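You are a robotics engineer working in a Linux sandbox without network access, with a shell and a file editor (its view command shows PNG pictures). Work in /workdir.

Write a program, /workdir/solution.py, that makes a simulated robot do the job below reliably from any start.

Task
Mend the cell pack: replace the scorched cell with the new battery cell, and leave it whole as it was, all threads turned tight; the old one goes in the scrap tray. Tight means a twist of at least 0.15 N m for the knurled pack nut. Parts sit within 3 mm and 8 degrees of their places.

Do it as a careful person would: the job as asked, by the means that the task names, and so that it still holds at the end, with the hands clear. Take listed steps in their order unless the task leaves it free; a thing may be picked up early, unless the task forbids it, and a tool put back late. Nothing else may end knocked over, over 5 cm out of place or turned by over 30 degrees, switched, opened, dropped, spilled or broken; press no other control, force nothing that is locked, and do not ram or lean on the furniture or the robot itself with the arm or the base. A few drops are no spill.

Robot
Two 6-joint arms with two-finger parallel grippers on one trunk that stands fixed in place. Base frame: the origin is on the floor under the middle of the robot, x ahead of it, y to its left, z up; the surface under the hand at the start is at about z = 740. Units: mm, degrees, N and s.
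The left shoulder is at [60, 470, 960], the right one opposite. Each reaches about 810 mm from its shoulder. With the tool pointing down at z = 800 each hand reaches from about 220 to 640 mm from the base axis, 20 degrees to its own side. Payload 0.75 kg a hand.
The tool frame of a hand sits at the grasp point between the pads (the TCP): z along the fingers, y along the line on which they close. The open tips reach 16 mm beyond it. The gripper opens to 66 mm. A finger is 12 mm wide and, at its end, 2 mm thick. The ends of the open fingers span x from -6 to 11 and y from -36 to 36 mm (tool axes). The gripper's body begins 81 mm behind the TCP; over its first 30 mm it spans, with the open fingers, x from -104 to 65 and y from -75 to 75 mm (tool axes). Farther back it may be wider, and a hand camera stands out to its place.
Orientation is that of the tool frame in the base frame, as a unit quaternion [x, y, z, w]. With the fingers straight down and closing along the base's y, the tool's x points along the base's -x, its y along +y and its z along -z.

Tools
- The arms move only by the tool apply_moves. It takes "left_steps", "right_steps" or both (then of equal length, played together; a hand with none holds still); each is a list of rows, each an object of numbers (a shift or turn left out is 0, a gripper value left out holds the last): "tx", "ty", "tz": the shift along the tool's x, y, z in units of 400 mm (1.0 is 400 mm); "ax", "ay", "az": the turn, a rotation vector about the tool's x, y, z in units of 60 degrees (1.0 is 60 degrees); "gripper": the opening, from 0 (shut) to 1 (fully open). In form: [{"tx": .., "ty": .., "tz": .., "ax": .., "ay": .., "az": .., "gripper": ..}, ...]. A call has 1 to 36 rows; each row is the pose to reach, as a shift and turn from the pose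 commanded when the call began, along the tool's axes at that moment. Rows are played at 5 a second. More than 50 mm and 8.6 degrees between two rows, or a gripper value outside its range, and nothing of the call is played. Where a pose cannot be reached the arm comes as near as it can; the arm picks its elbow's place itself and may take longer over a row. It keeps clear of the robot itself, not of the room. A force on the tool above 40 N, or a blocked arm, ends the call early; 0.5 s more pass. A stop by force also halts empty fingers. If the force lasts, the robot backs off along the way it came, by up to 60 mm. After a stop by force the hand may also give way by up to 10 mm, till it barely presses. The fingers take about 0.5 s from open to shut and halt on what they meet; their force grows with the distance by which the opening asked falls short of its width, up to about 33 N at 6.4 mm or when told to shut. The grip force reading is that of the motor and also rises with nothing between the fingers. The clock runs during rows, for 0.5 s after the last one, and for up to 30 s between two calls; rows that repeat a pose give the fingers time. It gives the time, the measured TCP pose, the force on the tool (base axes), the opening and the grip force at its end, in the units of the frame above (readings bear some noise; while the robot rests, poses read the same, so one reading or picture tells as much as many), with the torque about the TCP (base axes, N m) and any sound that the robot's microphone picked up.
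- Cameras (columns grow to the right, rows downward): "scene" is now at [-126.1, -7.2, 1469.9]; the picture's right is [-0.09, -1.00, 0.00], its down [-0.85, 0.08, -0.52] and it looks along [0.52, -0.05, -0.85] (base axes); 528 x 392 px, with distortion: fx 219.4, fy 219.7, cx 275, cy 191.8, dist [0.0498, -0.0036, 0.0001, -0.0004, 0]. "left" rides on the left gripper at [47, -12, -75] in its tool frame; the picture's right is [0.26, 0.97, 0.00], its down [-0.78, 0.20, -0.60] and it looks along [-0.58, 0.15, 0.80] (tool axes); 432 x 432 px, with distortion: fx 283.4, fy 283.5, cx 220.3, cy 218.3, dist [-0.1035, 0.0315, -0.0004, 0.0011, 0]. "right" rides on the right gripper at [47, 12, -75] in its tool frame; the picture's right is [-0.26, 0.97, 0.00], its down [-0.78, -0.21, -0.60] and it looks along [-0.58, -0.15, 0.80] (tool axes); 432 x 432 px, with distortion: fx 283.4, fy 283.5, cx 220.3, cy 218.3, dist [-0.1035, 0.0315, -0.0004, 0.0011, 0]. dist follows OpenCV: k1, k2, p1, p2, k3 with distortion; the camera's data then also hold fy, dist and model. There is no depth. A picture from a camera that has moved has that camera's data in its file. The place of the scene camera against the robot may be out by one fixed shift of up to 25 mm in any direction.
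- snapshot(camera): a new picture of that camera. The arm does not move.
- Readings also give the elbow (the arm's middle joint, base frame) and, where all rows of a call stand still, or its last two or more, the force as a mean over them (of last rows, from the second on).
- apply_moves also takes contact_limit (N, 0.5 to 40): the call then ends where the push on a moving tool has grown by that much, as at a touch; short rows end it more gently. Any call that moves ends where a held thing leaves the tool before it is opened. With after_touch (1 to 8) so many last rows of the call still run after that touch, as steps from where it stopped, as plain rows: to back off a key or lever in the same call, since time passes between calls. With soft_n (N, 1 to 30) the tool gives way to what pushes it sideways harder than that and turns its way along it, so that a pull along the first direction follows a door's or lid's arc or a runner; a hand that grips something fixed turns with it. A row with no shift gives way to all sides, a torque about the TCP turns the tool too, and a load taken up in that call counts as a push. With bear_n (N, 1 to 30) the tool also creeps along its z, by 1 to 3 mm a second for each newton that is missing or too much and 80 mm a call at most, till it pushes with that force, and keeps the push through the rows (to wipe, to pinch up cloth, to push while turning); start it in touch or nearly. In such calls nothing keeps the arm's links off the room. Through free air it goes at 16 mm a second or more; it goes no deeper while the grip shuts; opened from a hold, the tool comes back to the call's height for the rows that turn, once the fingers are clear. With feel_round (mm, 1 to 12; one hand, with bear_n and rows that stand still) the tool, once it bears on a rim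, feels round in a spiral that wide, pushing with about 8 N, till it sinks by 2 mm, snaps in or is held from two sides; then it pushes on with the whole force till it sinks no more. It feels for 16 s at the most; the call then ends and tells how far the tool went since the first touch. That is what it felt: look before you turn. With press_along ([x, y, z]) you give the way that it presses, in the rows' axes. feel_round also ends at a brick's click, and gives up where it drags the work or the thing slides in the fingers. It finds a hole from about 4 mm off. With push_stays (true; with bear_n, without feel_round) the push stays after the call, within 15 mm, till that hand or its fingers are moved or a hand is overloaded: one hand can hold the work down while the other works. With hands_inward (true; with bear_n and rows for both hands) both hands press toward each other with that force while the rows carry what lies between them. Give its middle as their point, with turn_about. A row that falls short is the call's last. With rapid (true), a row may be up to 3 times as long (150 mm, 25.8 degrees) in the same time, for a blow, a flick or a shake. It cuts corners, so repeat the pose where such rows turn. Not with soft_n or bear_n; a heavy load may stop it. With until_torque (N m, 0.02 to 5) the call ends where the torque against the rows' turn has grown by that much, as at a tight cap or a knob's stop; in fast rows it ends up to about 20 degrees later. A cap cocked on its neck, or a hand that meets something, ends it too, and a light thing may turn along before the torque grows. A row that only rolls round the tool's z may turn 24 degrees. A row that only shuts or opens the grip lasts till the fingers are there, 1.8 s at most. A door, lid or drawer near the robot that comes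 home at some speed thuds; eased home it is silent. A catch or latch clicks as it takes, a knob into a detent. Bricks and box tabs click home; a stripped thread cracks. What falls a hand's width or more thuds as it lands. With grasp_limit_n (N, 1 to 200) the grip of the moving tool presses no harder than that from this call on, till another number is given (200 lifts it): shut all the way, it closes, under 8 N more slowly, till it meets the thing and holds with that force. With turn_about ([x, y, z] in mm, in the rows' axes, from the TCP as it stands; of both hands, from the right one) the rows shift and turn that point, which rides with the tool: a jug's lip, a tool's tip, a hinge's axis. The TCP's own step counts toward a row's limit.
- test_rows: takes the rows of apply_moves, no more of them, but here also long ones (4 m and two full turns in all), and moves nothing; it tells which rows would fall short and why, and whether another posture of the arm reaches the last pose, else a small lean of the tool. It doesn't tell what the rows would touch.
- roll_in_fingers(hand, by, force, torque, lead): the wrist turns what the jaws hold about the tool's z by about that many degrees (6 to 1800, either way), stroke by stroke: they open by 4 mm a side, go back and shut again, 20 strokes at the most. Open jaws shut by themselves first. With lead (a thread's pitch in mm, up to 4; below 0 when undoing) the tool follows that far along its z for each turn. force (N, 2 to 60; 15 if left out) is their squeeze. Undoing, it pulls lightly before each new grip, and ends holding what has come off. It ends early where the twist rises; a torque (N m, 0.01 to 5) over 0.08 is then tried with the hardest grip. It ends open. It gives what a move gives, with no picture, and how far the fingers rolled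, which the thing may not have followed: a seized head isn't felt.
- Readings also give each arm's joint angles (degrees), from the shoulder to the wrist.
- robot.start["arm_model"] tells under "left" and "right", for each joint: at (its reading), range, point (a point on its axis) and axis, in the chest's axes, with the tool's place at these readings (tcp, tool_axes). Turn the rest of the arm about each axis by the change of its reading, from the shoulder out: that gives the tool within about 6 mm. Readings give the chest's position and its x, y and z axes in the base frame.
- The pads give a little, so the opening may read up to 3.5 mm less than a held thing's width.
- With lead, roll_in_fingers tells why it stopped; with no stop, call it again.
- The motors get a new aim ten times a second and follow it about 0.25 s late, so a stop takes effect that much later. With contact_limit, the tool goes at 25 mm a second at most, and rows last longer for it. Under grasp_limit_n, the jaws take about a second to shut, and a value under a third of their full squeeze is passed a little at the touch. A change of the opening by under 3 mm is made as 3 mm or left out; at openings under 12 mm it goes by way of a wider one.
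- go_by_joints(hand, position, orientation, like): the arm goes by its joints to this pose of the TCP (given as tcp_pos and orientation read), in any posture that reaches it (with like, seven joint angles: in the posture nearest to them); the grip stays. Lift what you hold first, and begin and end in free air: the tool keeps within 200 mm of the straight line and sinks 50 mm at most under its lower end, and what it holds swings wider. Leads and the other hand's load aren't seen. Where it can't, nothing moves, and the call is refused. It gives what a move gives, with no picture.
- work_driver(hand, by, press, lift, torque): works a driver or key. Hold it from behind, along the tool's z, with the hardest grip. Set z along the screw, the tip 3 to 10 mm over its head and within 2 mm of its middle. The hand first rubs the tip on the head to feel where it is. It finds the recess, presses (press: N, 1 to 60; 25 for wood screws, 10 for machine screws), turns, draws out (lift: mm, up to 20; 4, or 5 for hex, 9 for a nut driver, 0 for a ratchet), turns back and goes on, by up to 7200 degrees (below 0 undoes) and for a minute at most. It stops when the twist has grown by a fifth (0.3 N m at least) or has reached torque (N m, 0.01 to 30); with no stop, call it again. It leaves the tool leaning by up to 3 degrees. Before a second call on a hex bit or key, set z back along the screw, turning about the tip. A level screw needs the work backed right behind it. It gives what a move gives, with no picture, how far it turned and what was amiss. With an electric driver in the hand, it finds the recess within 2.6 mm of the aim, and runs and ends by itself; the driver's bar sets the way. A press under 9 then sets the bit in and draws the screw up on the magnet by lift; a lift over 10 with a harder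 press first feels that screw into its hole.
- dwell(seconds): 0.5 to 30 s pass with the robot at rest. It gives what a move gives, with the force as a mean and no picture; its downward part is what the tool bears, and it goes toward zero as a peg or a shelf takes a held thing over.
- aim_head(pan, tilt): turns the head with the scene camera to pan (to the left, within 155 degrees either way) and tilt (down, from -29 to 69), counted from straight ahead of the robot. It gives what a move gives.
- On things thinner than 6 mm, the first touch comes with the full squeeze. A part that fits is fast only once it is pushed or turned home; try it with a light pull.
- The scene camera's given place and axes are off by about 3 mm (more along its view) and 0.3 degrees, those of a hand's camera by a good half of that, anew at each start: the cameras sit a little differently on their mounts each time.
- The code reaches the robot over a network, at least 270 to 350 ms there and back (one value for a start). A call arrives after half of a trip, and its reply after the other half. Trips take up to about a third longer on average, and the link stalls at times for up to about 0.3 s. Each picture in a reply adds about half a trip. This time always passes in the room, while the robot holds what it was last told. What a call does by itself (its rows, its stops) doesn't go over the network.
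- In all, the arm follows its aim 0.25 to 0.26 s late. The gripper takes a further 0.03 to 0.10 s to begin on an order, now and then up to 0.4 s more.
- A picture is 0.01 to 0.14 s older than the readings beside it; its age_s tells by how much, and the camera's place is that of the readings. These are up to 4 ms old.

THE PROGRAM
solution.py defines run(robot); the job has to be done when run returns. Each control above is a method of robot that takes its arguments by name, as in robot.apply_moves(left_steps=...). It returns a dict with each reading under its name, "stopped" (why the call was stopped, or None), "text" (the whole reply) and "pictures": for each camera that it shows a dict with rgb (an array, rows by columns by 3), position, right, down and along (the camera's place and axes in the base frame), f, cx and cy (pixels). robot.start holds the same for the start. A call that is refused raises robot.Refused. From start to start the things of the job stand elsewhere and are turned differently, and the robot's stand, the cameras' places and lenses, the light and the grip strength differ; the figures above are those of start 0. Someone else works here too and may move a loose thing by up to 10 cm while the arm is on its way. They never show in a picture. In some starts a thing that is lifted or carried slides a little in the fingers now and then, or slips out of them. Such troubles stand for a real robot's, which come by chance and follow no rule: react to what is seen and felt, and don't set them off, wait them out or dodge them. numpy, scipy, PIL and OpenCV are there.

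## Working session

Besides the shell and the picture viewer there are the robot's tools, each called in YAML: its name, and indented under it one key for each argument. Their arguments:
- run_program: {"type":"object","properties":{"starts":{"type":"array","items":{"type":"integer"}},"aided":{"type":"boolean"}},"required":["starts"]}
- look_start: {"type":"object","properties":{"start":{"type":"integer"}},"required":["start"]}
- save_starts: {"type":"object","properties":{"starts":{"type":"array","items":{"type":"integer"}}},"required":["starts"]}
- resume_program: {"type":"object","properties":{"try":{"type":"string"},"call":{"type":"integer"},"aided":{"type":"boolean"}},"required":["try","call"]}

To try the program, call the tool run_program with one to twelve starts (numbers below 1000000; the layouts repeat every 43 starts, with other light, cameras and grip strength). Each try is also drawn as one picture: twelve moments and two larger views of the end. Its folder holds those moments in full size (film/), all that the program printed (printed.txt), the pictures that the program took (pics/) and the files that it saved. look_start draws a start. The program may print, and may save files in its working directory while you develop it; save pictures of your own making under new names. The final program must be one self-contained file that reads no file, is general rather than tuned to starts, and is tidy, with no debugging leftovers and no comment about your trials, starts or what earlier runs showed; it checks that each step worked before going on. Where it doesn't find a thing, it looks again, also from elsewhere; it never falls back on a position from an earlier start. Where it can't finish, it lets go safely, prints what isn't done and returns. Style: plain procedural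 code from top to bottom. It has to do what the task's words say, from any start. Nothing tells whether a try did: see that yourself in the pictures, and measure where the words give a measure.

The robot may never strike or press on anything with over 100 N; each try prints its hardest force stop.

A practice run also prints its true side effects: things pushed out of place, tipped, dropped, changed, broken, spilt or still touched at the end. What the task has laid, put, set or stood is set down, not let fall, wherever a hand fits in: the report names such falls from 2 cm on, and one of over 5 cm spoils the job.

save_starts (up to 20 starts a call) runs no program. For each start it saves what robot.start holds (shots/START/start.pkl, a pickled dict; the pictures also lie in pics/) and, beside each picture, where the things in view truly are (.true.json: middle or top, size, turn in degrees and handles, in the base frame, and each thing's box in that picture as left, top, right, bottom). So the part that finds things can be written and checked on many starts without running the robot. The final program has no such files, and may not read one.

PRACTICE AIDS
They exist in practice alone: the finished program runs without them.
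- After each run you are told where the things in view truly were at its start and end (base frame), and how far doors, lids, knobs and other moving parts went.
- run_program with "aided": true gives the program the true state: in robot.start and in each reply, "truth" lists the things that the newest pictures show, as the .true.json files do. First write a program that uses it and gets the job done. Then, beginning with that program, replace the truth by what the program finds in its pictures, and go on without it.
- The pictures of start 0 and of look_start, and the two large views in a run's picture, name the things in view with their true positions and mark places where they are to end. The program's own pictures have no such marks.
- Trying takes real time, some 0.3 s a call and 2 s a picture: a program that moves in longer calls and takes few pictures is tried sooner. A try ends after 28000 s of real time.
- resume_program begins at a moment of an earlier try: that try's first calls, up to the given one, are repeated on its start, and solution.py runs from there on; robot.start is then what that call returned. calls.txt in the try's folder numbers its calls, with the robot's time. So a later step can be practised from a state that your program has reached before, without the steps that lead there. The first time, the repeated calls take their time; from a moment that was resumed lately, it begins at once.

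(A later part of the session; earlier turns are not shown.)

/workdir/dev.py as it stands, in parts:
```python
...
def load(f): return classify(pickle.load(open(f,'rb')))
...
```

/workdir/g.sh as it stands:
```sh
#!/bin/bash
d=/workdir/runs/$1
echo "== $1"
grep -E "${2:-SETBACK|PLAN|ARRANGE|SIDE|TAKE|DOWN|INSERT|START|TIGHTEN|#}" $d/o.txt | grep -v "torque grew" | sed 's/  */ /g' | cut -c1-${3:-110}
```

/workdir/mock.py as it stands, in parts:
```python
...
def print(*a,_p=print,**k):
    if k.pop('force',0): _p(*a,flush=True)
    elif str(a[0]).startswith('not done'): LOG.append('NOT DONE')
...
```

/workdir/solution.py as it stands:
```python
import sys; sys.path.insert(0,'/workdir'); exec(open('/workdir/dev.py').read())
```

run_program:
  starts: [177,138,184,152,133,137,113,114,115,116,117,118]

```text
start 177: the program ran to its end; ended at 944 s after 637 calls; force stops 0; side effects: none; picture: runs/062_start177/film.png
truly, at the start (base frame, mm): cell pack base middle [309.0, 252.0, 787.0], turned -72.0 degrees; battery cell middle [332.0, 346.0, 772.0], turned -15.0 degrees; cell pack top middle [309.0, 252.0, 817.0], turned -72.0 degrees; knurled pack nut middle [309.0, 252.0, 834.0], turned -72.0 degrees; scorched cell middle [294.0, 247.0, 780.0], turned -72.0 degrees; scrap top [284.0, 92.0, 744.0], turned -38.0 degrees; leaflet middle [424.0, 515.0, 873.0], turned -36.0 degrees; scrap tray middle [284.0, 92.0, 757.0], turned -38.0 degrees
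truly, at the end (base frame, mm): cell pack base middle [332.0, 233.0, 787.0], turned -53.0 degrees; battery cell middle [320.0, 224.0, 780.0], turned 5.0 degrees; cell pack top middle [332.0, 233.0, 817.0], turned -52.0 degrees; knurled pack nut middle [332.0, 233.0, 834.0], turned -73.0 degrees; scorched cell middle [285.0, 94.0, 776.0], turned -70.0 degrees; scrap top [284.0, 92.0, 744.0], turned -38.0 degrees; leaflet middle [424.0, 515.0, 873.0], turned -36.0 degrees; scrap tray middle [284.0, 92.0, 757.0], turned -38.0 degrees
the nut bears a twist of 0.37 N m
the pack is mended

start 138: the program ran to its end; ended at 979 s after 650 calls; force stops 0; side effects: none; picture: runs/062_start138/film.png
truly, at the start (base frame, mm): cell pack base middle [263.0, 119.0, 787.0], turned -79.0 degrees; battery cell middle [414.0, 282.0, 772.0], turned -125.0 degrees; cell pack top middle [263.0, 119.0, 817.0], turned -79.0 degrees; knurled pack nut middle [263.0, 119.0, 834.0], turned -79.0 degrees; scorched cell middle [248.0, 116.0, 780.0], turned -79.0 degrees; scrap top [360.0, -12.0, 744.0], turned -80.0 degrees; scrap tray middle [360.0, -12.0, 757.0], turned -80.0 degrees; leaflet middle [638.0, 89.0, 873.0], turned -98.0 degrees
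truly, at the end (base frame, mm): cell pack base middle [267.0, 126.0, 787.0], turned -93.0 degrees; battery cell middle [274.0, 112.0, 780.0], turned -91.0 degrees; battery cell middle [251.0, 127.0, 780.0], turned -97.0 degrees; cell pack top middle [267.0, 126.0, 817.0], turned -91.0 degrees; knurled pack nut middle [267.0, 126.0, 834.0], turned -29.0 degrees; scorched cell middle [386.0, -10.0, 776.0], turned -91.0 degrees; scrap top [360.0, -12.0, 744.0], turned -80.0 degrees; scrap tray middle [360.0, -12.0, 757.0], turned -80.0 degrees
the nut bears a twist of 0.31 N m
the pack is mended

start 184: the program ran to its end; ended at 990 s after 674 calls; force stops 0; side effects: none; picture: runs/062_start184/film.png
truly, at the start (base frame, mm): cell pack base middle [312.0, 217.0, 787.0], turned -67.0 degrees; battery cell middle [324.0, 207.0, 780.0], turned -67.0 degrees; battery cell middle [204.0, 78.0, 772.0], turned -43.0 degrees; cell pack top middle [312.0, 217.0, 817.0], turned -67.0 degrees; knurled pack nut middle [312.0, 217.0, 834.0], turned -67.0 degrees; scorched cell middle [297.0, 210.0, 780.0], turned -67.0 degrees; scrap top [286.0, -30.0, 744.0], turned -170.0 degrees; scrap tray middle [286.0, -30.0, 757.0], turned -170.0 degrees; leaflet middle [598.0, 115.0, 873.0], turned -86.0 degrees
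truly, at the end (base frame, mm): cell pack base middle [312.0, 226.0, 787.0], turned -83.0 degrees; battery cell middle [321.0, 213.0, 780.0], turned -83.0 degrees; battery cell middle [296.0, 224.0, 780.0], turned -37.0 degrees; cell pack top middle [312.0, 226.0, 817.0], turned -82.0 degrees; knurled pack nut middle [312.0, 226.0, 834.0], turned 158.0 degrees; scorched cell middle [274.0, -33.0, 776.0], turned -78.0 degrees; scrap top [286.0, -30.0, 744.0], turned -170.0 degrees; scrap tray middle [286.0, -30.0, 757.0], turned -170.0 degrees
the nut bears a twist of 0.31 N m
the pack is mended

start 152: the program ran to its end; ended at 1071 s after 751 calls; force stops 0; side effects: none; picture: runs/062_start152/film.png
truly, at the start (base frame, mm): cell pack base middle [438.0, -8.0, 787.0], turned -25.0 degrees; battery cell middle [454.0, -6.0, 780.0], turned -25.0 degrees; battery cell middle [429.0, 5.0, 780.0], turned -25.0 degrees; battery cell middle [300.0, -27.0, 772.0], turned -177.0 degrees; cell pack top middle [438.0, -8.0, 817.0], turned -25.0 degrees; knurled pack nut middle [438.0, -8.0, 834.0], turned -25.0 degrees; scorched cell middle [431.0, -22.0, 780.0], turned -25.0 degrees; scrap top [437.0, -154.0, 744.0], turned 19.0 degrees; scrap tray middle [437.0, -154.0, 757.0], turned 19.0 degrees; leaflet middle [670.0, -20.0, 873.0], turned -91.0 degrees
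truly, at the end (base frame, mm): cell pack base middle [424.0, -34.0, 787.0], turned -25.0 degrees; battery cell middle [439.0, -32.0, 780.0], turned -27.0 degrees; battery cell middle [415.0, -21.0, 780.0], turned -25.0 degrees; battery cell middle [418.0, -48.0, 780.0], turned -171.0 degrees; cell pack top middle [424.0, -34.0, 817.0], turned -23.0 degrees; knurled pack nut middle [424.0, -34.0, 834.0], turned 128.0 degrees; scorched cell middle [436.0, -151.0, 776.0], turned -32.0 degrees; scrap top [437.0, -154.0, 744.0], turned 19.0 degrees; scrap tray middle [437.0, -154.0, 757.0], turned 19.0 degrees
no hand can get at the pack's top
the nut bears a twist of 0.31 N m
the pack is mended

start 133: the program ran to its end; ended at 1003 s after 699 calls; force stops 0; side effects: none; picture: runs/062_start133/film.png
truly, at the start (base frame, mm): cell pack base middle [436.0, -21.0, 787.0], turned -35.0 degrees; battery cell middle [451.0, -23.0, 780.0], turned -35.0 degrees; battery cell middle [429.0, -7.0, 780.0], turned -35.0 degrees; battery cell middle [305.0, -110.0, 772.0], turned 118.0 degrees; cell pack top middle [436.0, -21.0, 817.0], turned -35.0 degrees; knurled pack nut middle [436.0, -21.0, 834.0], turned -35.0 degrees; scorched cell middle [427.0, -34.0, 780.0], turned -35.0 degrees; scrap top [408.0, -303.0, 744.0], turned -121.0 degrees; scrap tray middle [408.0, -303.0, 757.0], turned -121.0 degrees; leaflet middle [613.0, -27.0, 873.0], turned -91.0 degrees
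truly, at the end (base frame, mm): cell pack base middle [432.0, -36.0, 787.0], turned -36.0 degrees; battery cell middle [447.0, -37.0, 780.0], turned -36.0 degrees; battery cell middle [425.0, -22.0, 780.0], turned -35.0 degrees; battery cell middle [423.0, -49.0, 780.0], turned 111.0 degrees; cell pack top middle [432.0, -36.0, 817.0], turned -34.0 degrees; knurled pack nut middle [432.0, -36.0, 834.0], turned 110.0 degrees; scorched cell middle [413.0, -298.0, 776.0], turned -28.0 degrees; scrap top [408.0, -303.0, 744.0], turned -121.0 degrees; scrap tray middle [408.0, -303.0, 757.0], turned -121.0 degrees
the nut bears a twist of 0.32 N m
the pack is mended

start 137: the program ran to its end; ended at 999 s after 669 calls; force stops 0; side effects: none; picture: runs/062_start137/film.png
truly, at the start (base frame, mm): cell pack base middle [381.0, 106.0, 787.0], turned -77.0 degrees; battery cell middle [392.0, 95.0, 780.0], turned -77.0 degrees; battery cell middle [386.0, 121.0, 780.0], turned -77.0 degrees; battery cell middle [200.0, 62.0, 772.0], turned 28.0 degrees; cell pack top middle [381.0, 106.0, 817.0], turned -77.0 degrees; knurled pack nut middle [381.0, 106.0, 834.0], turned -77.0 degrees; scorched cell middle [366.0, 103.0, 780.0], turned -77.0 degrees; scrap top [362.0, -93.0, 744.0], turned 124.0 degrees; scrap tray middle [362.0, -93.0, 757.0], turned 124.0 degrees; leaflet middle [633.0, -36.0, 873.0], turned -86.0 degrees
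truly, at the end (base frame, mm): cell pack base middle [391.0, 125.0, 787.0], turned -76.0 degrees; battery cell middle [403.0, 114.0, 780.0], turned -76.0 degrees; battery cell middle [396.0, 140.0, 780.0], turned -77.0 degrees; battery cell middle [377.0, 121.0, 780.0], turned 46.0 degrees; cell pack top middle [392.0, 125.0, 817.0], turned -74.0 degrees; knurled pack nut middle [391.0, 125.0, 834.0], turned -25.0 degrees; scorched cell middle [361.0, -93.0, 776.0], turned -87.0 degrees; scrap top [362.0, -93.0, 744.0], turned 124.0 degrees; scrap tray middle [362.0, -93.0, 757.0], turned 124.0 degrees
the nut bears a twist of 0.31 N m
the pack is mended

start 113: the program ran to its end; ended at 916 s after 633 calls; force stops 0; side effects: none; picture: runs/062_start113/film.png
truly, at the start (base frame, mm): cell pack base middle [424.0, -43.0, 787.0], turned -62.0 degrees; battery cell middle [425.0, -28.0, 780.0], turned -62.0 degrees; battery cell middle [371.0, 182.0, 772.0], turned -175.0 degrees; cell pack top middle [424.0, -43.0, 817.0], turned -62.0 degrees; knurled pack nut middle [424.0, -43.0, 834.0], turned -62.0 degrees; scorched cell middle [411.0, -50.0, 780.0], turned -62.0 degrees; scrap top [525.0, -259.0, 744.0], turned -87.0 degrees; scrap tray middle [525.0, -259.0, 757.0], turned -87.0 degrees; leaflet middle [757.0, -13.0, 873.0], turned -74.0 degrees
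truly, at the end (base frame, mm): cell pack base middle [427.0, -45.0, 787.0], turned -63.0 degrees; battery cell middle [428.0, -29.0, 780.0], turned -64.0 degrees; battery cell middle [413.0, -52.0, 780.0], turned 105.0 degrees; cell pack top middle [427.0, -45.0, 817.0], turned -62.0 degrees; knurled pack nut middle [427.0, -45.0, 834.0], turned 74.0 degrees; scorched cell middle [528.0, -249.0, 776.0], turned -57.0 degrees; scrap top [525.0, -259.0, 744.0], turned -87.0 degrees; scrap tray middle [525.0, -259.0, 757.0], turned -87.0 degrees
the nut bears a twist of 0.33 N m
the pack is mended

start 114: the program ran to its end; ended at 1132 s after 744 calls; force stops 0; side effects: none; picture: runs/062_start114/film.png
truly, at the start (base frame, mm): cell pack base middle [485.0, 56.0, 787.0], turned -136.0 degrees; battery cell middle [481.0, 41.0, 780.0], turned -136.0 degrees; battery cell middle [445.0, -34.0, 772.0], turned 8.0 degrees; cell pack top middle [485.0, 56.0, 817.0], turned -136.0 degrees; knurled pack nut middle [485.0, 56.0, 834.0], turned -136.0 degrees; scorched cell middle [474.0, 67.0, 780.0], turned -136.0 degrees; scrap top [429.0, -220.0, 744.0], turned -124.0 degrees; scrap tray middle [429.0, -220.0, 757.0], turned -124.0 degrees
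truly, at the end (base frame, mm): cell pack base middle [468.0, 84.0, 787.0], turned -137.0 degrees; battery cell middle [464.0, 69.0, 780.0], turned -134.0 degrees; battery cell middle [483.0, 88.0, 780.0], turned -139.0 degrees; battery cell middle [457.0, 95.0, 780.0], turned -147.0 degrees; cell pack top middle [468.0, 84.0, 817.0], turned -135.0 degrees; knurled pack nut middle [468.0, 84.0, 834.0], turned 170.0 degrees; scorched cell middle [429.0, -215.0, 776.0], turned -152.0 degrees; scrap top [429.0, -220.0, 744.0], turned -124.0 degrees; scrap tray middle [429.0, -220.0, 757.0], turned -124.0 degrees
the nut bears a twist of 0.34 N m
the pack is mended

start 115: the program ran to its end; ended at 978 s after 688 calls; force stops 0; side effects: none; picture: runs/062_start115/film.png
truly, at the start (base frame, mm): cell pack base middle [242.0, 70.0, 787.0], turned -41.0 degrees; battery cell middle [257.0, 67.0, 780.0], turned -41.0 degrees; battery cell middle [331.0, 43.0, 772.0], turned 96.0 degrees; cell pack top middle [242.0, 70.0, 817.0], turned -41.0 degrees; knurled pack nut middle [242.0, 70.0, 834.0], turned -41.0 degrees; scorched cell middle [232.0, 58.0, 780.0], turned -41.0 degrees; scrap top [351.0, -107.0, 744.0], turned -178.0 degrees; scrap tray middle [351.0, -107.0, 757.0], turned -178.0 degrees; leaflet middle [603.0, -110.0, 873.0], turned -96.0 degrees
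truly, at the end (base frame, mm): cell pack base middle [244.0, 63.0, 787.0], turned -40.0 degrees; battery cell middle [259.0, 60.0, 780.0], turned -45.0 degrees; battery cell middle [239.0, 78.0, 780.0], turned -43.0 degrees; battery cell middle [234.0, 51.0, 780.0], turned 172.0 degrees; cell pack top middle [244.0, 63.0, 817.0], turned -39.0 degrees; knurled pack nut middle [244.0, 63.0, 834.0], turned 51.0 degrees; scorched cell middle [354.0, -104.0, 776.0], turned -46.0 degrees; scrap top [351.0, -107.0, 744.0], turned -178.0 degrees; scrap tray middle [351.0, -107.0, 757.0], turned -178.0 degrees
the nut bears a twist of 0.35 N m
the pack is mended

start 116: the program ran to its end; ended at 1008 s after 700 calls; force stops 0; side effects: none; picture: runs/062_start116/film.png
truly, at the start (base frame, mm): cell pack base middle [410.0, 112.0, 787.0], turned -65.0 degrees; battery cell middle [422.0, 103.0, 780.0], turned -65.0 degrees; battery cell middle [411.0, 128.0, 780.0], turned -65.0 degrees; battery cell middle [363.0, 36.0, 772.0], turned 150.0 degrees; cell pack top middle [410.0, 112.0, 817.0], turned -65.0 degrees; knurled pack nut middle [410.0, 112.0, 834.0], turned -65.0 degrees; scorched cell middle [396.0, 106.0, 780.0], turned -65.0 degrees; scrap top [355.0, -261.0, 744.0], turned -89.0 degrees; scrap tray middle [355.0, -261.0, 757.0], turned -89.0 degrees; leaflet middle [704.0, -75.0, 873.0], turned -101.0 degrees
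truly, at the end (base frame, mm): cell pack base middle [405.0, 120.0, 787.0], turned -61.0 degrees; battery cell middle [418.0, 112.0, 780.0], turned -66.0 degrees; battery cell middle [405.0, 136.0, 780.0], turned -64.0 degrees; battery cell middle [391.0, 113.0, 780.0], turned 166.0 degrees; cell pack top middle [405.0, 120.0, 817.0], turned -60.0 degrees; knurled pack nut middle [405.0, 120.0, 834.0], turned 102.0 degrees; scorched cell middle [355.0, -256.0, 776.0], turned -78.0 degrees; scrap top [355.0, -261.0, 744.0], turned -89.0 degrees; scrap tray middle [355.0, -261.0, 757.0], turned -89.0 degrees
the nut bears a twist of 0.27 N m
the pack is mended

start 117: the program ran to its end; ended at 958 s after 641 calls; force stops 0; side effects: none; picture: runs/062_start117/film.png
truly, at the start (base frame, mm): cell pack base middle [263.0, 55.0, 787.0], turned -12.0 degrees; battery cell middle [422.0, 141.0, 772.0], turned -135.0 degrees; cell pack top middle [263.0, 55.0, 817.0], turned -12.0 degrees; knurled pack nut middle [263.0, 55.0, 834.0], turned -12.0 degrees; scrap top [486.0, -3.0, 744.0], turned -74.0 degrees; scrap tray middle [486.0, -3.0, 757.0], turned -74.0 degrees; leaflet middle [589.0, 350.0, 873.0], turned -59.0 degrees
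truly, at the end (base frame, mm): cell pack base middle [260.0, 61.0, 787.0], turned -10.0 degrees; battery cell middle [258.0, 46.0, 780.0], turned -13.0 degrees; cell pack top middle [260.0, 61.0, 817.0], turned -9.0 degrees; knurled pack nut middle [260.0, 61.0, 834.0], turned -21.0 degrees; scorched cell middle [469.0, -47.0, 776.0], turned -44.0 degrees; scrap top [486.0, -3.0, 744.0], turned -74.0 degrees; leaflet middle [589.0, 350.0, 873.0], turned -59.0 degrees
the nut bears a twist of 0.27 N m
the pack is mended

start 118: the program ran to its end; ended at 894 s after 609 calls; force stops 0; side effects: none; picture: runs/062_start118/film.png
truly, at the start (base frame, mm): cell pack base middle [354.0, -13.0, 787.0], turned -90.0 degrees; battery cell middle [361.0, -27.0, 780.0], turned -90.0 degrees; battery cell middle [363.0, -235.0, 772.0], turned 74.0 degrees; cell pack top middle [354.0, -13.0, 817.0], turned -90.0 degrees; knurled pack nut middle [354.0, -13.0, 834.0], turned -90.0 degrees; scorched cell middle [338.0, -13.0, 780.0], turned -90.0 degrees; scrap top [495.0, -317.0, 744.0], turned -65.0 degrees; scrap tray middle [495.0, -317.0, 757.0], turned -65.0 degrees
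truly, at the end (base frame, mm): cell pack base middle [360.0, -17.0, 787.0], turned -89.0 degrees; battery cell middle [367.0, -4.0, 780.0], turned -91.0 degrees; battery cell middle [344.0, -18.0, 780.0], turned 63.0 degrees; cell pack top middle [360.0, -17.0, 817.0], turned -88.0 degrees; knurled pack nut middle [360.0, -17.0, 834.0], turned 27.0 degrees; scorched cell middle [494.0, -314.0, 776.0], turned -77.0 degrees; scrap top [495.0, -317.0, 744.0], turned -65.0 degrees; scrap tray middle [495.0, -317.0, 757.0], turned -65.0 degrees
the nut bears a twist of 0.27 N m
the pack is mended
```

```bash
cd /workdir && python3 - <<'E'
import json
for t in json.load(open('/workdir/shots/31/pics/000_scene.true.json'))['things']:
    if 'scrap' in t['name']: print(t)
E
./g.sh 062_start152 "SETBACK|PLAN|ARRANGE|TAKE|DOWN|STEP [2567]" 250; grep -h "DOWN.* pack" runs/062*/o.txt | sed 's/  */ /g'; grep -h "#" runs/062*/o.txt | grep -v "torque grew" | cut -c1-200 | head -20
```

```text
{'name': 'scrap', 'top': [486.0, -3.0, 744.0], 'size': [134.0, 104.0], 'yaw': -74.0}
{'name': 'scrap tray', 'centre': [486.0, -3.0, 757.0], 'size': [140.0, 110.0, 35.0], 'yaw': -74.0, 'tilt': 0, 'foot_top_z': [740.0, 775.0], 'box': [236, 159, 283, 197]}
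== 062_start152
57.2 ARRANGE [-22.63 -22.63 0. 0. 0. 0. ]
79.2 TAKE right pack 54.5 [ 2.18 -0.37 7.05]
99.2 DOWN right pack [ 0.21 1.03 -0.02 -0.84 1.14 0.02]
111.7 PLAN 8.09 right 274.08 -109.09 30.91 []
383.3 DOWN right nut [ 1.12 -1.73 -0.91 -0.53 -0.08 -0.07]
409.6 STEP 2 take the top off {'leaflet': (573, -11, 740, -91), 'tray': (437, -151, 740, 18), 'new': (303, -26, 740, 0), 'pack': (421, -30, 740, 4), 'nut': (280, -121, 739, 0)}
426.0 TAKE right top 54.5 [ 2.61 -0.28 6.78]
450.7 DOWN right top [ 1.39 0.85 -0.5 -0.21 0.55 -0.02]
482.0 TAKE right old 16.5 [ 2.66 -0.5 5.85]
504.0 DOWN right old [ 0.97 0.83 0.7 -0.28 0.3 0.25]
528.2 TAKE right new 16.5 [2.27 0.25 7.99]
585.7 STEP 5 put the top back {'leaflet': (573, -11, 740, -91), 'tray': (437, -151, 740, 18), 'pack': (421, -31, 740, -114), 'nut': (280, -121, 739, 0), 'top': (260, 41, 739, -40), 'old': (439, -149, 744, 0)}
590.9 SETBACK no hand can get at the pack's top
642.9 TAKE left top 54.2 [ 3.17 -0.23 9.31]
660.7 DOWN left top [-1.92 3.93 -0.78 0.56 0.01 -0.51]
691.9 TAKE right top 54.5 [ 2.54 -0.22 7.52]
739.7 STEP 6 screw the nut tight {'leaflet': (573, -11, 740, -91), 'tray': (437, -153, 740, 17), 'pack': (421, -32, 740, -113), 'nut': (280, -121, 739, 0), 'old': (439, -149, 744, 0)}
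739.7 PLAN 5.99 right -83.77 -109.53 40.47 []
774.8 TAKE right nut 24.8 [ 0.14 -0. 5.88]
1071.2 STEP 7 put the scorched cell in the scrap tray {'leaflet': (573, -11, 740, -91), 'tray': (437, -153, 740, 17), 'pack': (426, -33, 739, -114), 'old': (439, -149, 744, 0)}
107.7 DOWN left pack [ 3.34 -4.33 -0.23 -1.24 -0.86 0.03]
103.7 DOWN right pack [ 3.88 3.19 -0.86 0.73 -0.91 -0.11]
95.1 DOWN left pack [ 0.94 -1.17 0.03 -0.36 -0.35 0.26]
93.3 DOWN left pack [ 0.53 -1.96 0.03 -0.51 0.12 0.18]
99.2 DOWN right pack [ 0.21 1.03 -0.02 -0.84 1.14 0.02]
87.2 DOWN left pack [ 2.11 -1.21 -0.34 -0.06 -0.02 -0.09]
91.1 DOWN left pack [ 0.24 -0.32 0.46 0.17 -0. 0.22]
```

```bash
cd /workdir && python3 build.py && cp final.py solution.py && diff final_053.py solution.py | grep '^[<>]' | cut -c1-140 | head -150; grep -n "trace\|/workdir\|open(" solution.py; awk 'length>122' solution.py | wc -l
```

```text
lines 2065 False
unused {'run'}
unused in any_grasp {'_held', '_hand'}
> LOST = {}                       # the poses that things had when they went missing
<     STATE["missed at"] = place[:2, 3]
>     LOST[name] = place
> def last_known(name):
>     return PLACES.get(name, LOST.get(name, np.eye(4)))
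> 
> 
<         lose(name, pose, f"{TITLES[name]} slipped out of the fingers")
>         lose(name, pose @ arm["held"], f"{TITLES[name]} slipped out of the fingers")
<     """Go to a true pose, rising on the way no higher than is needed to clear everything."""
>     """Go to a true pose, rising on the way no higher than is needed to clear everything.
> 
>     Only close to its ends may the way leave less room than the arm can sag.
>     """
<     enough = min(18, room([start, goal], boxes, points) - 2)
>     narrows = [(end[:2, 3], room([end], boxes, points) - 2) for end in (start, goal)]
> 
>     def spare(pose):
>         return room([pose], boxes, points) - min(20, *(free + norm(pose[:2, 3] - xy) / 2 for xy, free in narrows))
> 
<         routes.append((room(poses, boxes, points) if over_table > 15 else over_table - 100, route))
<         if routes[-1][0] > enough or level > TABLE_Z + 280:
>         routes.append((min(map(spare, poses)) if over_table > 15 else over_table - 100, route))
>         if routes[-1][0] > 0 or level > TABLE_Z + 280:
<     guesses = (spot @ FALLEN.get(kind, bearing(name, PLACES.get(name, np.eye(4)))) for kind in kinds
>     guesses = (spot @ FALLEN.get(kind, bearing(name, last_known(name))) for kind in kinds
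<     """Look at a thing and note where it is; tell whether it was seen."""
>     """Look at a thing and note where it is; tell whether it was seen.
> 
>     Of poses that look alike, the one nearest to the last known is taken.
>     """
>         if name == "top":
>             pose = pose @ turn(z=120 * round(pose_error(last_known(name), pose)[5] / 120))
<     last = np.r_[STATE["missed at"], TABLE_Z + 20]
>     last = np.r_[last_known(name if name in LOST else "pack")[:2, 3], TABLE_Z + 20]
>         require(stands(PLACES[name]) or not stands(planned), f"{TITLES[name]} has fallen over")
>     if name == "pack":
>         approach(hand, shift(z=4) @ goal, 2, arm["held"][2, 3])
>     STATE["fallen"].add(name)
< def plan_hold(pack, limit, least=0):
> def plan_hold(pack, limit, least=0, skews=(0,)):
<         for way in heading(pack[:3, 0]) + np.arange(30, 390, 60):
>         for flat, skew in product(range(30, 390, 60), skews):
>             way = heading(pack[:3, 0]) + flat + skew
<             cost = (2 * max(0, 15 - free) + 8 * len(in_way) + (160 - last + first) / 5
>             cost = (2 * max(0, 15 - free) + 8 * len(in_way) + (160 - last + first) / 5 + abs(skew)
<                                   in_way=in_way, pack=pack))
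>                                   in_way=in_way, pack=pack, skew=skew))
> def any_hold(pack):
>     """A hold with some play, or else one that uses up the reach and the room and may meet the flats askew."""
>     return plan_hold(pack, REACH - 8) or plan_hold(pack, REACH + 2, -8, range(-12, 13, 6))
> 
> 
<     """Undo a large shift of the pack."""
<     x, y, *_, angle = STATE["shifted"]
>     """Undo a large shift of the pack by the hands, counting what little it has crept under them."""
>     locate("pack")
>     crept = pose_error(PLACES["pack"], STATE["pack at first"]) - STATE["shifted"]
>     crept[5] = wrap(crept[5], 60)
>     x, y, *_, angle = STATE["shifted"] + crept * (norm(crept[:2]) < 35)
<         locate("pack")
<     plan = plan_hold(PLACES["pack"], REACH - 8) or plan_hold(PLACES["pack"], REACH + 2, -8)
>     plan = any_hold(PLACES["pack"])
<     require(abs(grip(hand, 0) + 1.5 - GRIPS["pack"]["width"]) < 3, "the holding hand missed the pack's top")
>     excess = grip(hand, 0) + 1.5 - GRIPS["pack"]["width"]
>     require(-3 < excess < 3 + abs(plan["skew"]) / 6, "the holding hand missed the pack's top")
>     """Open the holding hand and raise its fingers by the wrist, so that they can't sag under the top's rim."""
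>         start = tool(hand)
<         back_off(hand, 20)
<         move(hand, shift(*-25 * toward(facing_of(tool(hand))), TABLE_Z + 155 - tool(hand)[2, 3]) @ tool(hand))
>         for rise in (8, 16, 26):
>             steer(hand, shift(z=rise) @ start)
>         move(hand, shift(*-25 * toward(facing_of(start)), TABLE_Z + 155 - start[2, 3]) @ start)
<         STATE["missed at"] = PLACES.pop("old")[:2, 3]
>         LOST["old"] = PLACES.pop("old")
>     STATE["pack at first"] = PLACES["pack"]
<     for store in (STATE, PLACES, FITTED):
>     for store in (STATE, PLACES, LOST, FITTED):
<                   "shifted": np.zeros(6), "fallen": set(), "missed at": np.array([350.0, 0.0])})
>                   "shifted": np.zeros(6), "fallen": set()})
0
```

run_program:
  starts: [119,120,121,123,124,125,126,127,129,130,131,132]

```text
start 119: the program ran to its end; ended at 1046 s after 742 calls; force stops 0; side effects: none; picture: runs/063_start119/film.png
truly, at the start (base frame, mm): cell pack base middle [359.0, 23.0, 787.0], turned -80.0 degrees; battery cell middle [369.0, 11.0, 780.0], turned -80.0 degrees; battery cell middle [365.0, 37.0, 780.0], turned -80.0 degrees; battery cell middle [415.0, 95.0, 772.0], turned -129.0 degrees; cell pack top middle [359.0, 23.0, 817.0], turned -80.0 degrees; knurled pack nut middle [359.0, 23.0, 834.0], turned -80.0 degrees; scorched cell middle [344.0, 20.0, 780.0], turned -80.0 degrees; scrap top [512.0, -34.0, 744.0], turned -31.0 degrees; leaflet middle [500.0, 260.0, 873.0], turned -44.0 degrees; scrap tray middle [512.0, -34.0, 757.0], turned -31.0 degrees
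truly, at the end (base frame, mm): cell pack base middle [356.0, 29.0, 787.0], turned -81.0 degrees; battery cell middle [341.0, 27.0, 780.0], turned -164.0 degrees; cell pack top middle [356.0, 30.0, 817.0], turned -79.0 degrees; knurled pack nut middle [356.0, 30.0, 834.0], turned 109.0 degrees; scorched cell middle [506.0, -9.0, 776.0], turned -60.0 degrees; scrap top [513.0, -34.0, 744.0], turned -31.0 degrees; leaflet middle [500.0, 260.0, 873.0], turned -44.0 degrees
the nut bears a twist of 0.35 N m
the pack is mended

start 120: the program ran to its end; ended at 1005 s after 696 calls; force stops 0; side effects: none; picture: runs/063_start120/film.png
truly, at the start (base frame, mm): cell pack base middle [383.0, 14.0, 787.0], turned -98.0 degrees; battery cell middle [388.0, -1.0, 780.0], turned -98.0 degrees; battery cell middle [392.0, 26.0, 780.0], turned -98.0 degrees; battery cell middle [451.0, -29.0, 772.0], turned 21.0 degrees; cell pack top middle [382.0, 14.0, 817.0], turned -98.0 degrees; knurled pack nut middle [383.0, 14.0, 834.0], turned -98.0 degrees; scorched cell middle [367.0, 16.0, 780.0], turned -98.0 degrees; scrap top [428.0, -191.0, 744.0], turned 155.0 degrees; scrap tray middle [428.0, -191.0, 757.0], turned 155.0 degrees; leaflet middle [679.0, -117.0, 873.0], turned -82.0 degrees
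truly, at the end (base frame, mm): cell pack base middle [375.0, -4.0, 787.0], turned -103.0 degrees; battery cell middle [386.0, 7.0, 780.0], turned -101.0 degrees; battery cell middle [360.0, -1.0, 780.0], turned 24.0 degrees; cell pack top middle [375.0, -4.0, 817.0], turned -101.0 degrees; knurled pack nut middle [375.0, -4.0, 834.0], turned -11.0 degrees; scorched cell middle [430.0, -182.0, 776.0], turned -94.0 degrees; scrap top [428.0, -191.0, 744.0], turned 155.0 degrees; scrap tray middle [428.0, -191.0, 757.0], turned 155.0 degrees
the nut bears a twist of 0.32 N m
the pack is mended

start 121: the program ran to its end; ended at 931 s after 616 calls; force stops 1, the hardest at 40 N; side effects: none; picture: runs/063_start121/film.png
truly, at the start (base frame, mm): cell pack base middle [337.0, 99.0, 787.0], turned -112.0 degrees; battery cell middle [339.0, 83.0, 780.0], turned -112.0 degrees; battery cell middle [349.0, 108.0, 780.0], turned -112.0 degrees; battery cell middle [349.0, 195.0, 772.0], turned 17.0 degrees; cell pack top middle [337.0, 99.0, 817.0], turned -112.0 degrees; knurled pack nut middle [337.0, 99.0, 834.0], turned -112.0 degrees; scorched cell middle [322.0, 104.0, 780.0], turned -112.0 degrees; scrap top [502.0, -117.0, 744.0], turned -43.0 degrees; leaflet middle [503.0, 332.0, 873.0], turned -48.0 degrees; scrap tray middle [502.0, -117.0, 757.0], turned -43.0 degrees
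truly, at the end (base frame, mm): cell pack base middle [340.0, 101.0, 787.0], turned -110.0 degrees; battery cell middle [325.0, 106.0, 780.0], turned 87.0 degrees; cell pack top middle [340.0, 101.0, 817.0], turned -108.0 degrees; knurled pack nut middle [340.0, 101.0, 834.0], turned -122.0 degrees; scorched cell middle [487.0, -108.0, 776.0], turned -115.0 degrees; scrap top [502.0, -117.0, 744.0], turned -43.0 degrees; leaflet middle [503.0, 332.0, 873.0], turned -48.0 degrees; scrap tray middle [502.0, -117.0, 757.0], turned -43.0 degrees
the nut bears a twist of 0.34 N m
the pack is mended

start 123: the program ran to its end; ended at 946 s after 646 calls; force stops 0; side effects: none; picture: runs/063_start123/film.png
truly, at the start (base frame, mm): cell pack base middle [433.0, 81.0, 787.0], turned -78.0 degrees; battery cell middle [444.0, 70.0, 780.0], turned -78.0 degrees; battery cell middle [438.0, 96.0, 780.0], turned -78.0 degrees; battery cell middle [549.0, 151.0, 772.0], turned -145.0 degrees; cell pack top middle [433.0, 81.0, 817.0], turned -78.0 degrees; knurled pack nut middle [433.0, 81.0, 834.0], turned -78.0 degrees; scorched cell middle [418.0, 78.0, 780.0], turned -78.0 degrees; scrap top [455.0, -260.0, 744.0], turned -69.0 degrees; scrap tray middle [455.0, -260.0, 757.0], turned -69.0 degrees; leaflet middle [717.0, 90.0, 873.0], turned -101.0 degrees
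truly, at the end (base frame, mm): cell pack base middle [435.0, 90.0, 787.0], turned -77.0 degrees; battery cell middle [446.0, 79.0, 780.0], turned -81.0 degrees; battery cell middle [440.0, 105.0, 780.0], turned -78.0 degrees; battery cell middle [420.0, 86.0, 780.0], turned -134.0 degrees; cell pack top middle [435.0, 90.0, 817.0], turned -76.0 degrees; knurled pack nut middle [435.0, 90.0, 834.0], turned 105.0 degrees; scorched cell middle [447.0, -253.0, 776.0], turned -117.0 degrees; scrap top [455.0, -260.0, 744.0], turned -69.0 degrees; scrap tray middle [455.0, -260.0, 757.0], turned -69.0 degrees
the pack's top slipped out of the fingers
the nut bears a twist of 0.33 N m
the pack is mended

start 124: the program ran to its end; ended at 959 s after 639 calls; force stops 0; side effects: none; picture: runs/063_start124/film.png
truly, at the start (base frame, mm): cell pack base middle [397.0, 43.0, 787.0], turned -114.0 degrees; battery cell middle [398.0, 27.0, 780.0], turned -114.0 degrees; battery cell middle [409.0, 52.0, 780.0], turned -114.0 degrees; battery cell middle [468.0, 105.0, 772.0], turned 50.0 degrees; cell pack top middle [397.0, 43.0, 817.0], turned -114.0 degrees; knurled pack nut middle [397.0, 43.0, 834.0], turned -114.0 degrees; scorched cell middle [382.0, 49.0, 780.0], turned -114.0 degrees; scrap top [331.0, -164.0, 744.0], turned -101.0 degrees; scrap tray middle [331.0, -164.0, 757.0], turned -101.0 degrees; leaflet middle [656.0, 122.0, 873.0], turned -72.0 degrees
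truly, at the end (base frame, mm): cell pack base middle [401.0, 48.0, 787.0], turned -113.0 degrees; battery cell middle [403.0, 32.0, 780.0], turned -114.0 degrees; battery cell middle [387.0, 54.0, 780.0], turned 0.0 degrees; cell pack top middle [401.0, 48.0, 817.0], turned -111.0 degrees; knurled pack nut middle [401.0, 48.0, 834.0], turned 114.0 degrees; scorched cell middle [316.0, -122.0, 776.0], turned -116.0 degrees; scrap top [331.0, -164.0, 744.0], turned -101.0 degrees; scrap tray middle [331.0, -164.0, 757.0], turned -101.0 degrees
the nut bears a twist of 0.34 N m
the pack is mended

start 125: the program ran to its end; ended at 1031 s after 700 calls; force stops 0; side effects: none; picture: runs/063_start125/film.png
truly, at the start (base frame, mm): cell pack base middle [319.0, 72.0, 787.0], turned -84.0 degrees; battery cell middle [328.0, 59.0, 780.0], turned -84.0 degrees; battery cell middle [325.0, 86.0, 780.0], turned -84.0 degrees; battery cell middle [478.0, 57.0, 772.0], turned 72.0 degrees; cell pack top middle [319.0, 72.0, 817.0], turned -84.0 degrees; knurled pack nut middle [319.0, 72.0, 834.0], turned -84.0 degrees; scorched cell middle [303.0, 70.0, 780.0], turned -84.0 degrees; scrap top [404.0, -114.0, 744.0], turned -32.0 degrees; scrap tray middle [404.0, -114.0, 757.0], turned -32.0 degrees; leaflet middle [618.0, -128.0, 873.0], turned -88.0 degrees
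truly, at the end (base frame, mm): cell pack base middle [325.0, 76.0, 787.0], turned -97.0 degrees; battery cell middle [310.0, 77.0, 780.0], turned -159.0 degrees; cell pack top middle [325.0, 76.0, 817.0], turned -96.0 degrees; knurled pack nut middle [325.0, 76.0, 834.0], turned 58.0 degrees; scorched cell middle [396.0, -88.0, 776.0], turned -97.0 degrees; scrap top [404.0, -114.0, 744.0], turned -32.0 degrees; scrap tray middle [404.0, -114.0, 757.0], turned -32.0 degrees
the nut bears a twist of 0.33 N m
the pack is mended

start 126: the program ran to its end; ended at 842 s after 541 calls; force stops 0; side effects: none; picture: runs/063_start126/film.png
truly, at the start (base frame, mm): cell pack base middle [406.0, -54.0, 787.0], turned -31.0 degrees; battery cell middle [422.0, -55.0, 780.0], turned -31.0 degrees; battery cell middle [399.0, -41.0, 780.0], turned -31.0 degrees; battery cell middle [327.0, -65.0, 772.0], turned 171.0 degrees; cell pack top middle [406.0, -54.0, 817.0], turned -31.0 degrees; knurled pack nut middle [406.0, -54.0, 834.0], turned -31.0 degrees; scorched cell middle [398.0, -68.0, 780.0], turned -31.0 degrees; scrap top [394.0, -211.0, 744.0], turned -121.0 degrees; scrap tray middle [394.0, -211.0, 757.0], turned -121.0 degrees; leaflet middle [603.0, -91.0, 873.0], turned -91.0 degrees
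truly, at the end (base frame, mm): cell pack base middle [409.0, -57.0, 787.0], turned -27.0 degrees; battery cell middle [425.0, -56.0, 780.0], turned -28.0 degrees; battery cell middle [401.0, -44.0, 780.0], turned -29.0 degrees; battery cell middle [402.0, -70.0, 780.0], turned 53.0 degrees; cell pack top middle [350.0, -67.0, 750.0], turned 148.0 degrees; knurled pack nut middle [279.0, -137.0, 747.0], turned 34.0 degrees; scorched cell middle [394.0, -208.0, 776.0], turned -33.0 degrees; scrap top [394.0, -211.0, 744.0], turned -121.0 degrees; scrap tray middle [394.0, -211.0, 757.0], turned -121.0 degrees
the pack's top slipped out of the fingers
the pack's top slipped out of the fingers
the right hand can't get to its place
the right hand can't get to its place
the right hand can't get to its place
the right hand can't get to its place
the right hand can't get to its place
not done: put the top back; screw the nut tight; put the scorched cell in the scrap tray; put the pack back; bring the hands clear

start 127: the program ran to its end; ended at 991 s after 704 calls; force stops 0; side effects: none; picture: runs/063_start127/film.png
truly, at the start (base frame, mm): cell pack base middle [470.0, -55.0, 787.0], turned -138.0 degrees; battery cell middle [465.0, -70.0, 780.0], turned -139.0 degrees; battery cell middle [452.0, 60.0, 772.0], turned -28.0 degrees; cell pack top middle [470.0, -55.0, 817.0], turned -138.0 degrees; knurled pack nut middle [470.0, -55.0, 834.0], turned -138.0 degrees; scorched cell middle [460.0, -43.0, 780.0], turned -139.0 degrees; scrap top [313.0, -186.0, 744.0], turned -83.0 degrees; scrap tray middle [313.0, -186.0, 757.0], turned -83.0 degrees; leaflet middle [698.0, -124.0, 873.0], turned -79.0 degrees
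truly, at the end (base frame, mm): cell pack base middle [477.0, -75.0, 787.0], turned -138.0 degrees; battery cell middle [473.0, -90.0, 780.0], turned -135.0 degrees; battery cell middle [492.0, -71.0, 780.0], turned -137.0 degrees; battery cell middle [466.0, -64.0, 780.0], turned -33.0 degrees; cell pack top middle [477.0, -75.0, 817.0], turned -136.0 degrees; knurled pack nut middle [477.0, -75.0, 834.0], turned 44.0 degrees; scorched cell middle [300.0, -176.0, 776.0], turned -129.0 degrees; scrap top [313.0, -186.0, 744.0], turned -83.0 degrees; scrap tray middle [313.0, -186.0, 757.0], turned -83.0 degrees
the nut bears a twist of 0.27 N m
the pack is mended

start 129: the program ran to its end; ended at 1067 s after 709 calls; force stops 0; side effects: none; picture: runs/063_start129/film.png
truly, at the start (base frame, mm): cell pack base middle [262.0, 131.0, 787.0], turned -125.0 degrees; battery cell middle [261.0, 116.0, 780.0], turned -125.0 degrees; battery cell middle [450.0, 29.0, 772.0], turned 130.0 degrees; cell pack top middle [262.0, 131.0, 817.0], turned -125.0 degrees; knurled pack nut middle [262.0, 131.0, 834.0], turned -125.0 degrees; scorched cell middle [249.0, 140.0, 780.0], turned -125.0 degrees; scrap top [360.0, -128.0, 744.0], turned 106.0 degrees; scrap tray middle [360.0, -128.0, 757.0], turned 106.0 degrees; leaflet middle [640.0, -23.0, 873.0], turned -101.0 degrees
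truly, at the end (base frame, mm): cell pack base middle [257.0, 137.0, 787.0], turned -128.0 degrees; battery cell middle [255.0, 122.0, 780.0], turned -128.0 degrees; battery cell middle [244.0, 146.0, 780.0], turned -133.0 degrees; cell pack top middle [257.0, 137.0, 817.0], turned -126.0 degrees; knurled pack nut middle [257.0, 137.0, 834.0], turned -84.0 degrees; scorched cell middle [348.0, -93.0, 776.0], turned -161.0 degrees; scrap top [360.0, -128.0, 744.0], turned 106.0 degrees; scrap tray middle [360.0, -128.0, 757.0], turned 106.0 degrees
the nut bears a twist of 0.35 N m
the pack is mended

start 130: the program ran to its end; ended at 940 s after 622 calls; force stops 0; side effects: none; picture: runs/063_start130/film.png
truly, at the start (base frame, mm): cell pack base middle [332.0, -8.0, 787.0], turned -92.0 degrees; battery cell middle [339.0, -22.0, 780.0], turned -92.0 degrees; battery cell middle [340.0, 5.0, 780.0], turned -92.0 degrees; battery cell middle [338.0, 161.0, 772.0], turned -91.0 degrees; cell pack top middle [332.0, -8.0, 817.0], turned -92.0 degrees; knurled pack nut middle [332.0, -8.0, 834.0], turned -92.0 degrees; scorched cell middle [316.0, -8.0, 780.0], turned -92.0 degrees; scrap top [382.0, -201.0, 744.0], turned -50.0 degrees; scrap tray middle [382.0, -201.0, 757.0], turned -50.0 degrees; leaflet middle [626.0, -51.0, 873.0], turned -97.0 degrees
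truly, at the end (base frame, mm): cell pack base middle [331.0, -15.0, 787.0], turned -90.0 degrees; battery cell middle [338.0, -1.0, 780.0], turned -92.0 degrees; battery cell middle [315.0, -15.0, 780.0], turned 158.0 degrees; cell pack top middle [331.0, -15.0, 817.0], turned -89.0 degrees; knurled pack nut middle [331.0, -15.0, 834.0], turned 51.0 degrees; scorched cell middle [381.0, -196.0, 776.0], turned -83.0 degrees; scrap top [382.0, -201.0, 744.0], turned -50.0 degrees; scrap tray middle [382.0, -201.0, 757.0], turned -50.0 degrees
the nut bears a twist of 0.34 N m
the pack is mended

start 131: the program ran to its end; ended at 1122 s after 767 calls; force stops 0; side effects: none; picture: runs/063_start131/film.png
truly, at the start (base frame, mm): cell pack base middle [363.0, 88.0, 787.0], turned -26.0 degrees; battery cell middle [379.0, 89.0, 780.0], turned -26.0 degrees; battery cell middle [355.0, 101.0, 780.0], turned -26.0 degrees; battery cell middle [331.0, -66.0, 772.0], turned -6.0 degrees; cell pack top middle [363.0, 88.0, 817.0], turned -26.0 degrees; knurled pack nut middle [363.0, 88.0, 834.0], turned -26.0 degrees; scorched cell middle [357.0, 74.0, 780.0], turned -26.0 degrees; scrap top [263.0, -221.0, 744.0], turned -80.0 degrees; scrap tray middle [263.0, -221.0, 757.0], turned -80.0 degrees; leaflet middle [564.0, -88.0, 873.0], turned -93.0 degrees
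truly, at the end (base frame, mm): cell pack base middle [365.0, 93.0, 787.0], turned -25.0 degrees; battery cell middle [381.0, 95.0, 780.0], turned -26.0 degrees; battery cell middle [356.0, 105.0, 780.0], turned -26.0 degrees; battery cell middle [359.0, 79.0, 780.0], turned -36.0 degrees; cell pack top middle [365.0, 93.0, 817.0], turned -23.0 degrees; knurled pack nut middle [365.0, 93.0, 834.0], turned -68.0 degrees; scorched cell middle [263.0, -217.0, 776.0], turned -13.0 degrees; scrap top [264.0, -221.0, 744.0], turned -80.0 degrees; scrap tray middle [264.0, -221.0, 757.0], turned -80.0 degrees; leaflet middle [564.0, -88.0, 873.0], turned -93.0 degrees
the pack was moved during the calibration
the nut bears a twist of 0.39 N m
there is no place for the scorched cell
the pack is mended

start 132: the program ran to its end; ended at 1079 s after 723 calls; force stops 0; side effects: none; picture: runs/063_start132/film.png
truly, at the start (base frame, mm): cell pack base middle [327.0, 57.0, 787.0], turned -82.0 degrees; battery cell middle [337.0, 45.0, 780.0], turned -82.0 degrees; battery cell middle [333.0, 71.0, 780.0], turned -82.0 degrees; battery cell middle [218.0, 142.0, 772.0], turned -4.0 degrees; cell pack top middle [327.0, 57.0, 817.0], turned -82.0 degrees; knurled pack nut middle [327.0, 57.0, 834.0], turned -82.0 degrees; scorched cell middle [312.0, 55.0, 780.0], turned -82.0 degrees; scrap top [416.0, -91.0, 744.0], turned -69.0 degrees; scrap tray middle [416.0, -91.0, 757.0], turned -69.0 degrees; leaflet middle [661.0, -60.0, 873.0], turned -75.0 degrees
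truly, at the end (base frame, mm): cell pack base middle [320.0, 37.0, 787.0], turned -79.0 degrees; battery cell middle [325.0, 51.0, 780.0], turned -81.0 degrees; battery cell middle [305.0, 34.0, 780.0], turned 136.0 degrees; cell pack top middle [320.0, 37.0, 817.0], turned -78.0 degrees; knurled pack nut middle [320.0, 37.0, 834.0], turned -48.0 degrees; scorched cell middle [413.0, -86.0, 776.0], turned -93.0 degrees; scrap top [416.0, -91.0, 744.0], turned -69.0 degrees; scrap tray middle [416.0, -91.0, 757.0], turned -69.0 degrees
the fingers missed the nut
the nut bears a twist of 0.30 N m
the pack is mended
```

```bash
cd /workdir && cp solution.py final_063.py; cp -r src src_v8; ls runs/063_start126/pics | grep png | tail -32 | tr '\n' ' '; awk '$1>400' runs/063_start126/calls.txt | awk '{printf "%s:%s:%s ", $1,$2,substr($4,1,2)}'
```

```text
352_right.png 380_right.png 384_right.png 416_scene.png 419_right.png 422_right.png 425_right.png 430_right.png 433_right.png 438_right.png 440_right.png 466_scene.png 469_right.png 472_right.png 475_right.png 479_right.png 494_scene.png 497_right.png 500_right.png 504_right.png 519_scene.png 522_right.png 525_right.png 529_right.png 545_scene.png 548_right.png 551_right.png 555_right.png 569_scene.png 572_right.png 575_right.png 579_right.png 401:619.7:ap 402:621.0:ap 403:622.1:ap 404:623.8:ap 405:625.4:ap 406:626.7:ap 407:629.5:ap 408:631.1:ap 409:632.8:ap 410:634.1:ap 411:635.3:ap 412:636.6:ap 413:637.9:ap 414:639.1:ap 415:641.0:ap 416:644.5:ap 417:645.6:go 418:646.0:sn 419:649.3:ap 420:650.5:ap 421:650.9:sn 422:652.6:ap 423:654.1:ap 424:654.4:sn 425:657.3:ap 426:658.6:ap 427:658.9:sn 428:663.9:ap 429:666.0:ap 430:667.3:ap 431:667.6:sn 432:669.1:ap 433:670.6:ap 434:672.2:ap 435:673.7:ap 436:675.0:ap 437:676.3:ap 438:677.5:ap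 439:678.8:ap 440:680.1:ap 441:681.4:ap 442:683.5:ap 443:687.3:ap 444:688.4:go 445:688.8:sn 446:692.1:ap 447:693.4:ap 448:693.8:sn 449:695.4:ap 450:696.7:ap 451:697.0:sn 452:702.2:ap 453:704.2:ap 454:705.5:ap 455:705.9:sn 456:707.4:ap 457:708.8:ap 458:710.5:ap 459:711.8:ap 460:713.1:ap 461:714.4:ap 462:715.7:ap 463:717.0:ap 464:718.3:ap 465:719.5:ap 466:721.6:ap 467:725.5:ap 468:726.6:go 469:727.0:sn 470:730.2:ap 471:731.5:ap 472:731.9:sn 473:733.5:ap 474:734.9:ap 475:735.3:sn 476:740.4:ap 477:742.4:ap 478:743.7:ap 479:744.1:sn 480:745.5:ap 481:747.0:ap 482:748.9:ap 483:750.1:ap 484:751.4:ap 485:752.7:ap 486:754.0:ap 487:755.4:ap 488:756.7:ap 489:758.0:ap 490:759.3:ap 491:761.4:ap 492:765.3:ap 493:766.4:go 494:766.7:sn 495:770.0:ap 496:771.3:ap 497:771.7:sn 498:773.2:ap 499:774.5:ap 500:774.9:sn 501:779.8:ap 502:781.9:ap 503:783.2:ap 504:783.5:sn 505:785.0:ap 506:786.5:ap 507:788.1:ap 508:789.4:ap 509:790.8:ap 510:792.1:ap 511:793.3:ap 512:794.6:ap 513:795.9:ap 514:797.1:ap 515:799.2:ap 516:803.1:ap 517:804.2:go 518:804.6:sn 519:807.9:ap 520:809.2:ap 521:809.6:sn 522:811.2:ap 523:812.4:ap 524:812.8:sn 525:817.6:ap 526:819.7:ap 527:821.0:ap 528:821.3:sn 529:822.8:ap 530:824.3:ap 531:825.9:ap 532:827.2:ap 533:828.5:ap 534:829.9:ap 535:831.1:ap 536:832.4:ap 537:833.7:ap 538:835.0:ap 539:837.0:ap 540:840.9:ap 541:842.0:go 
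```

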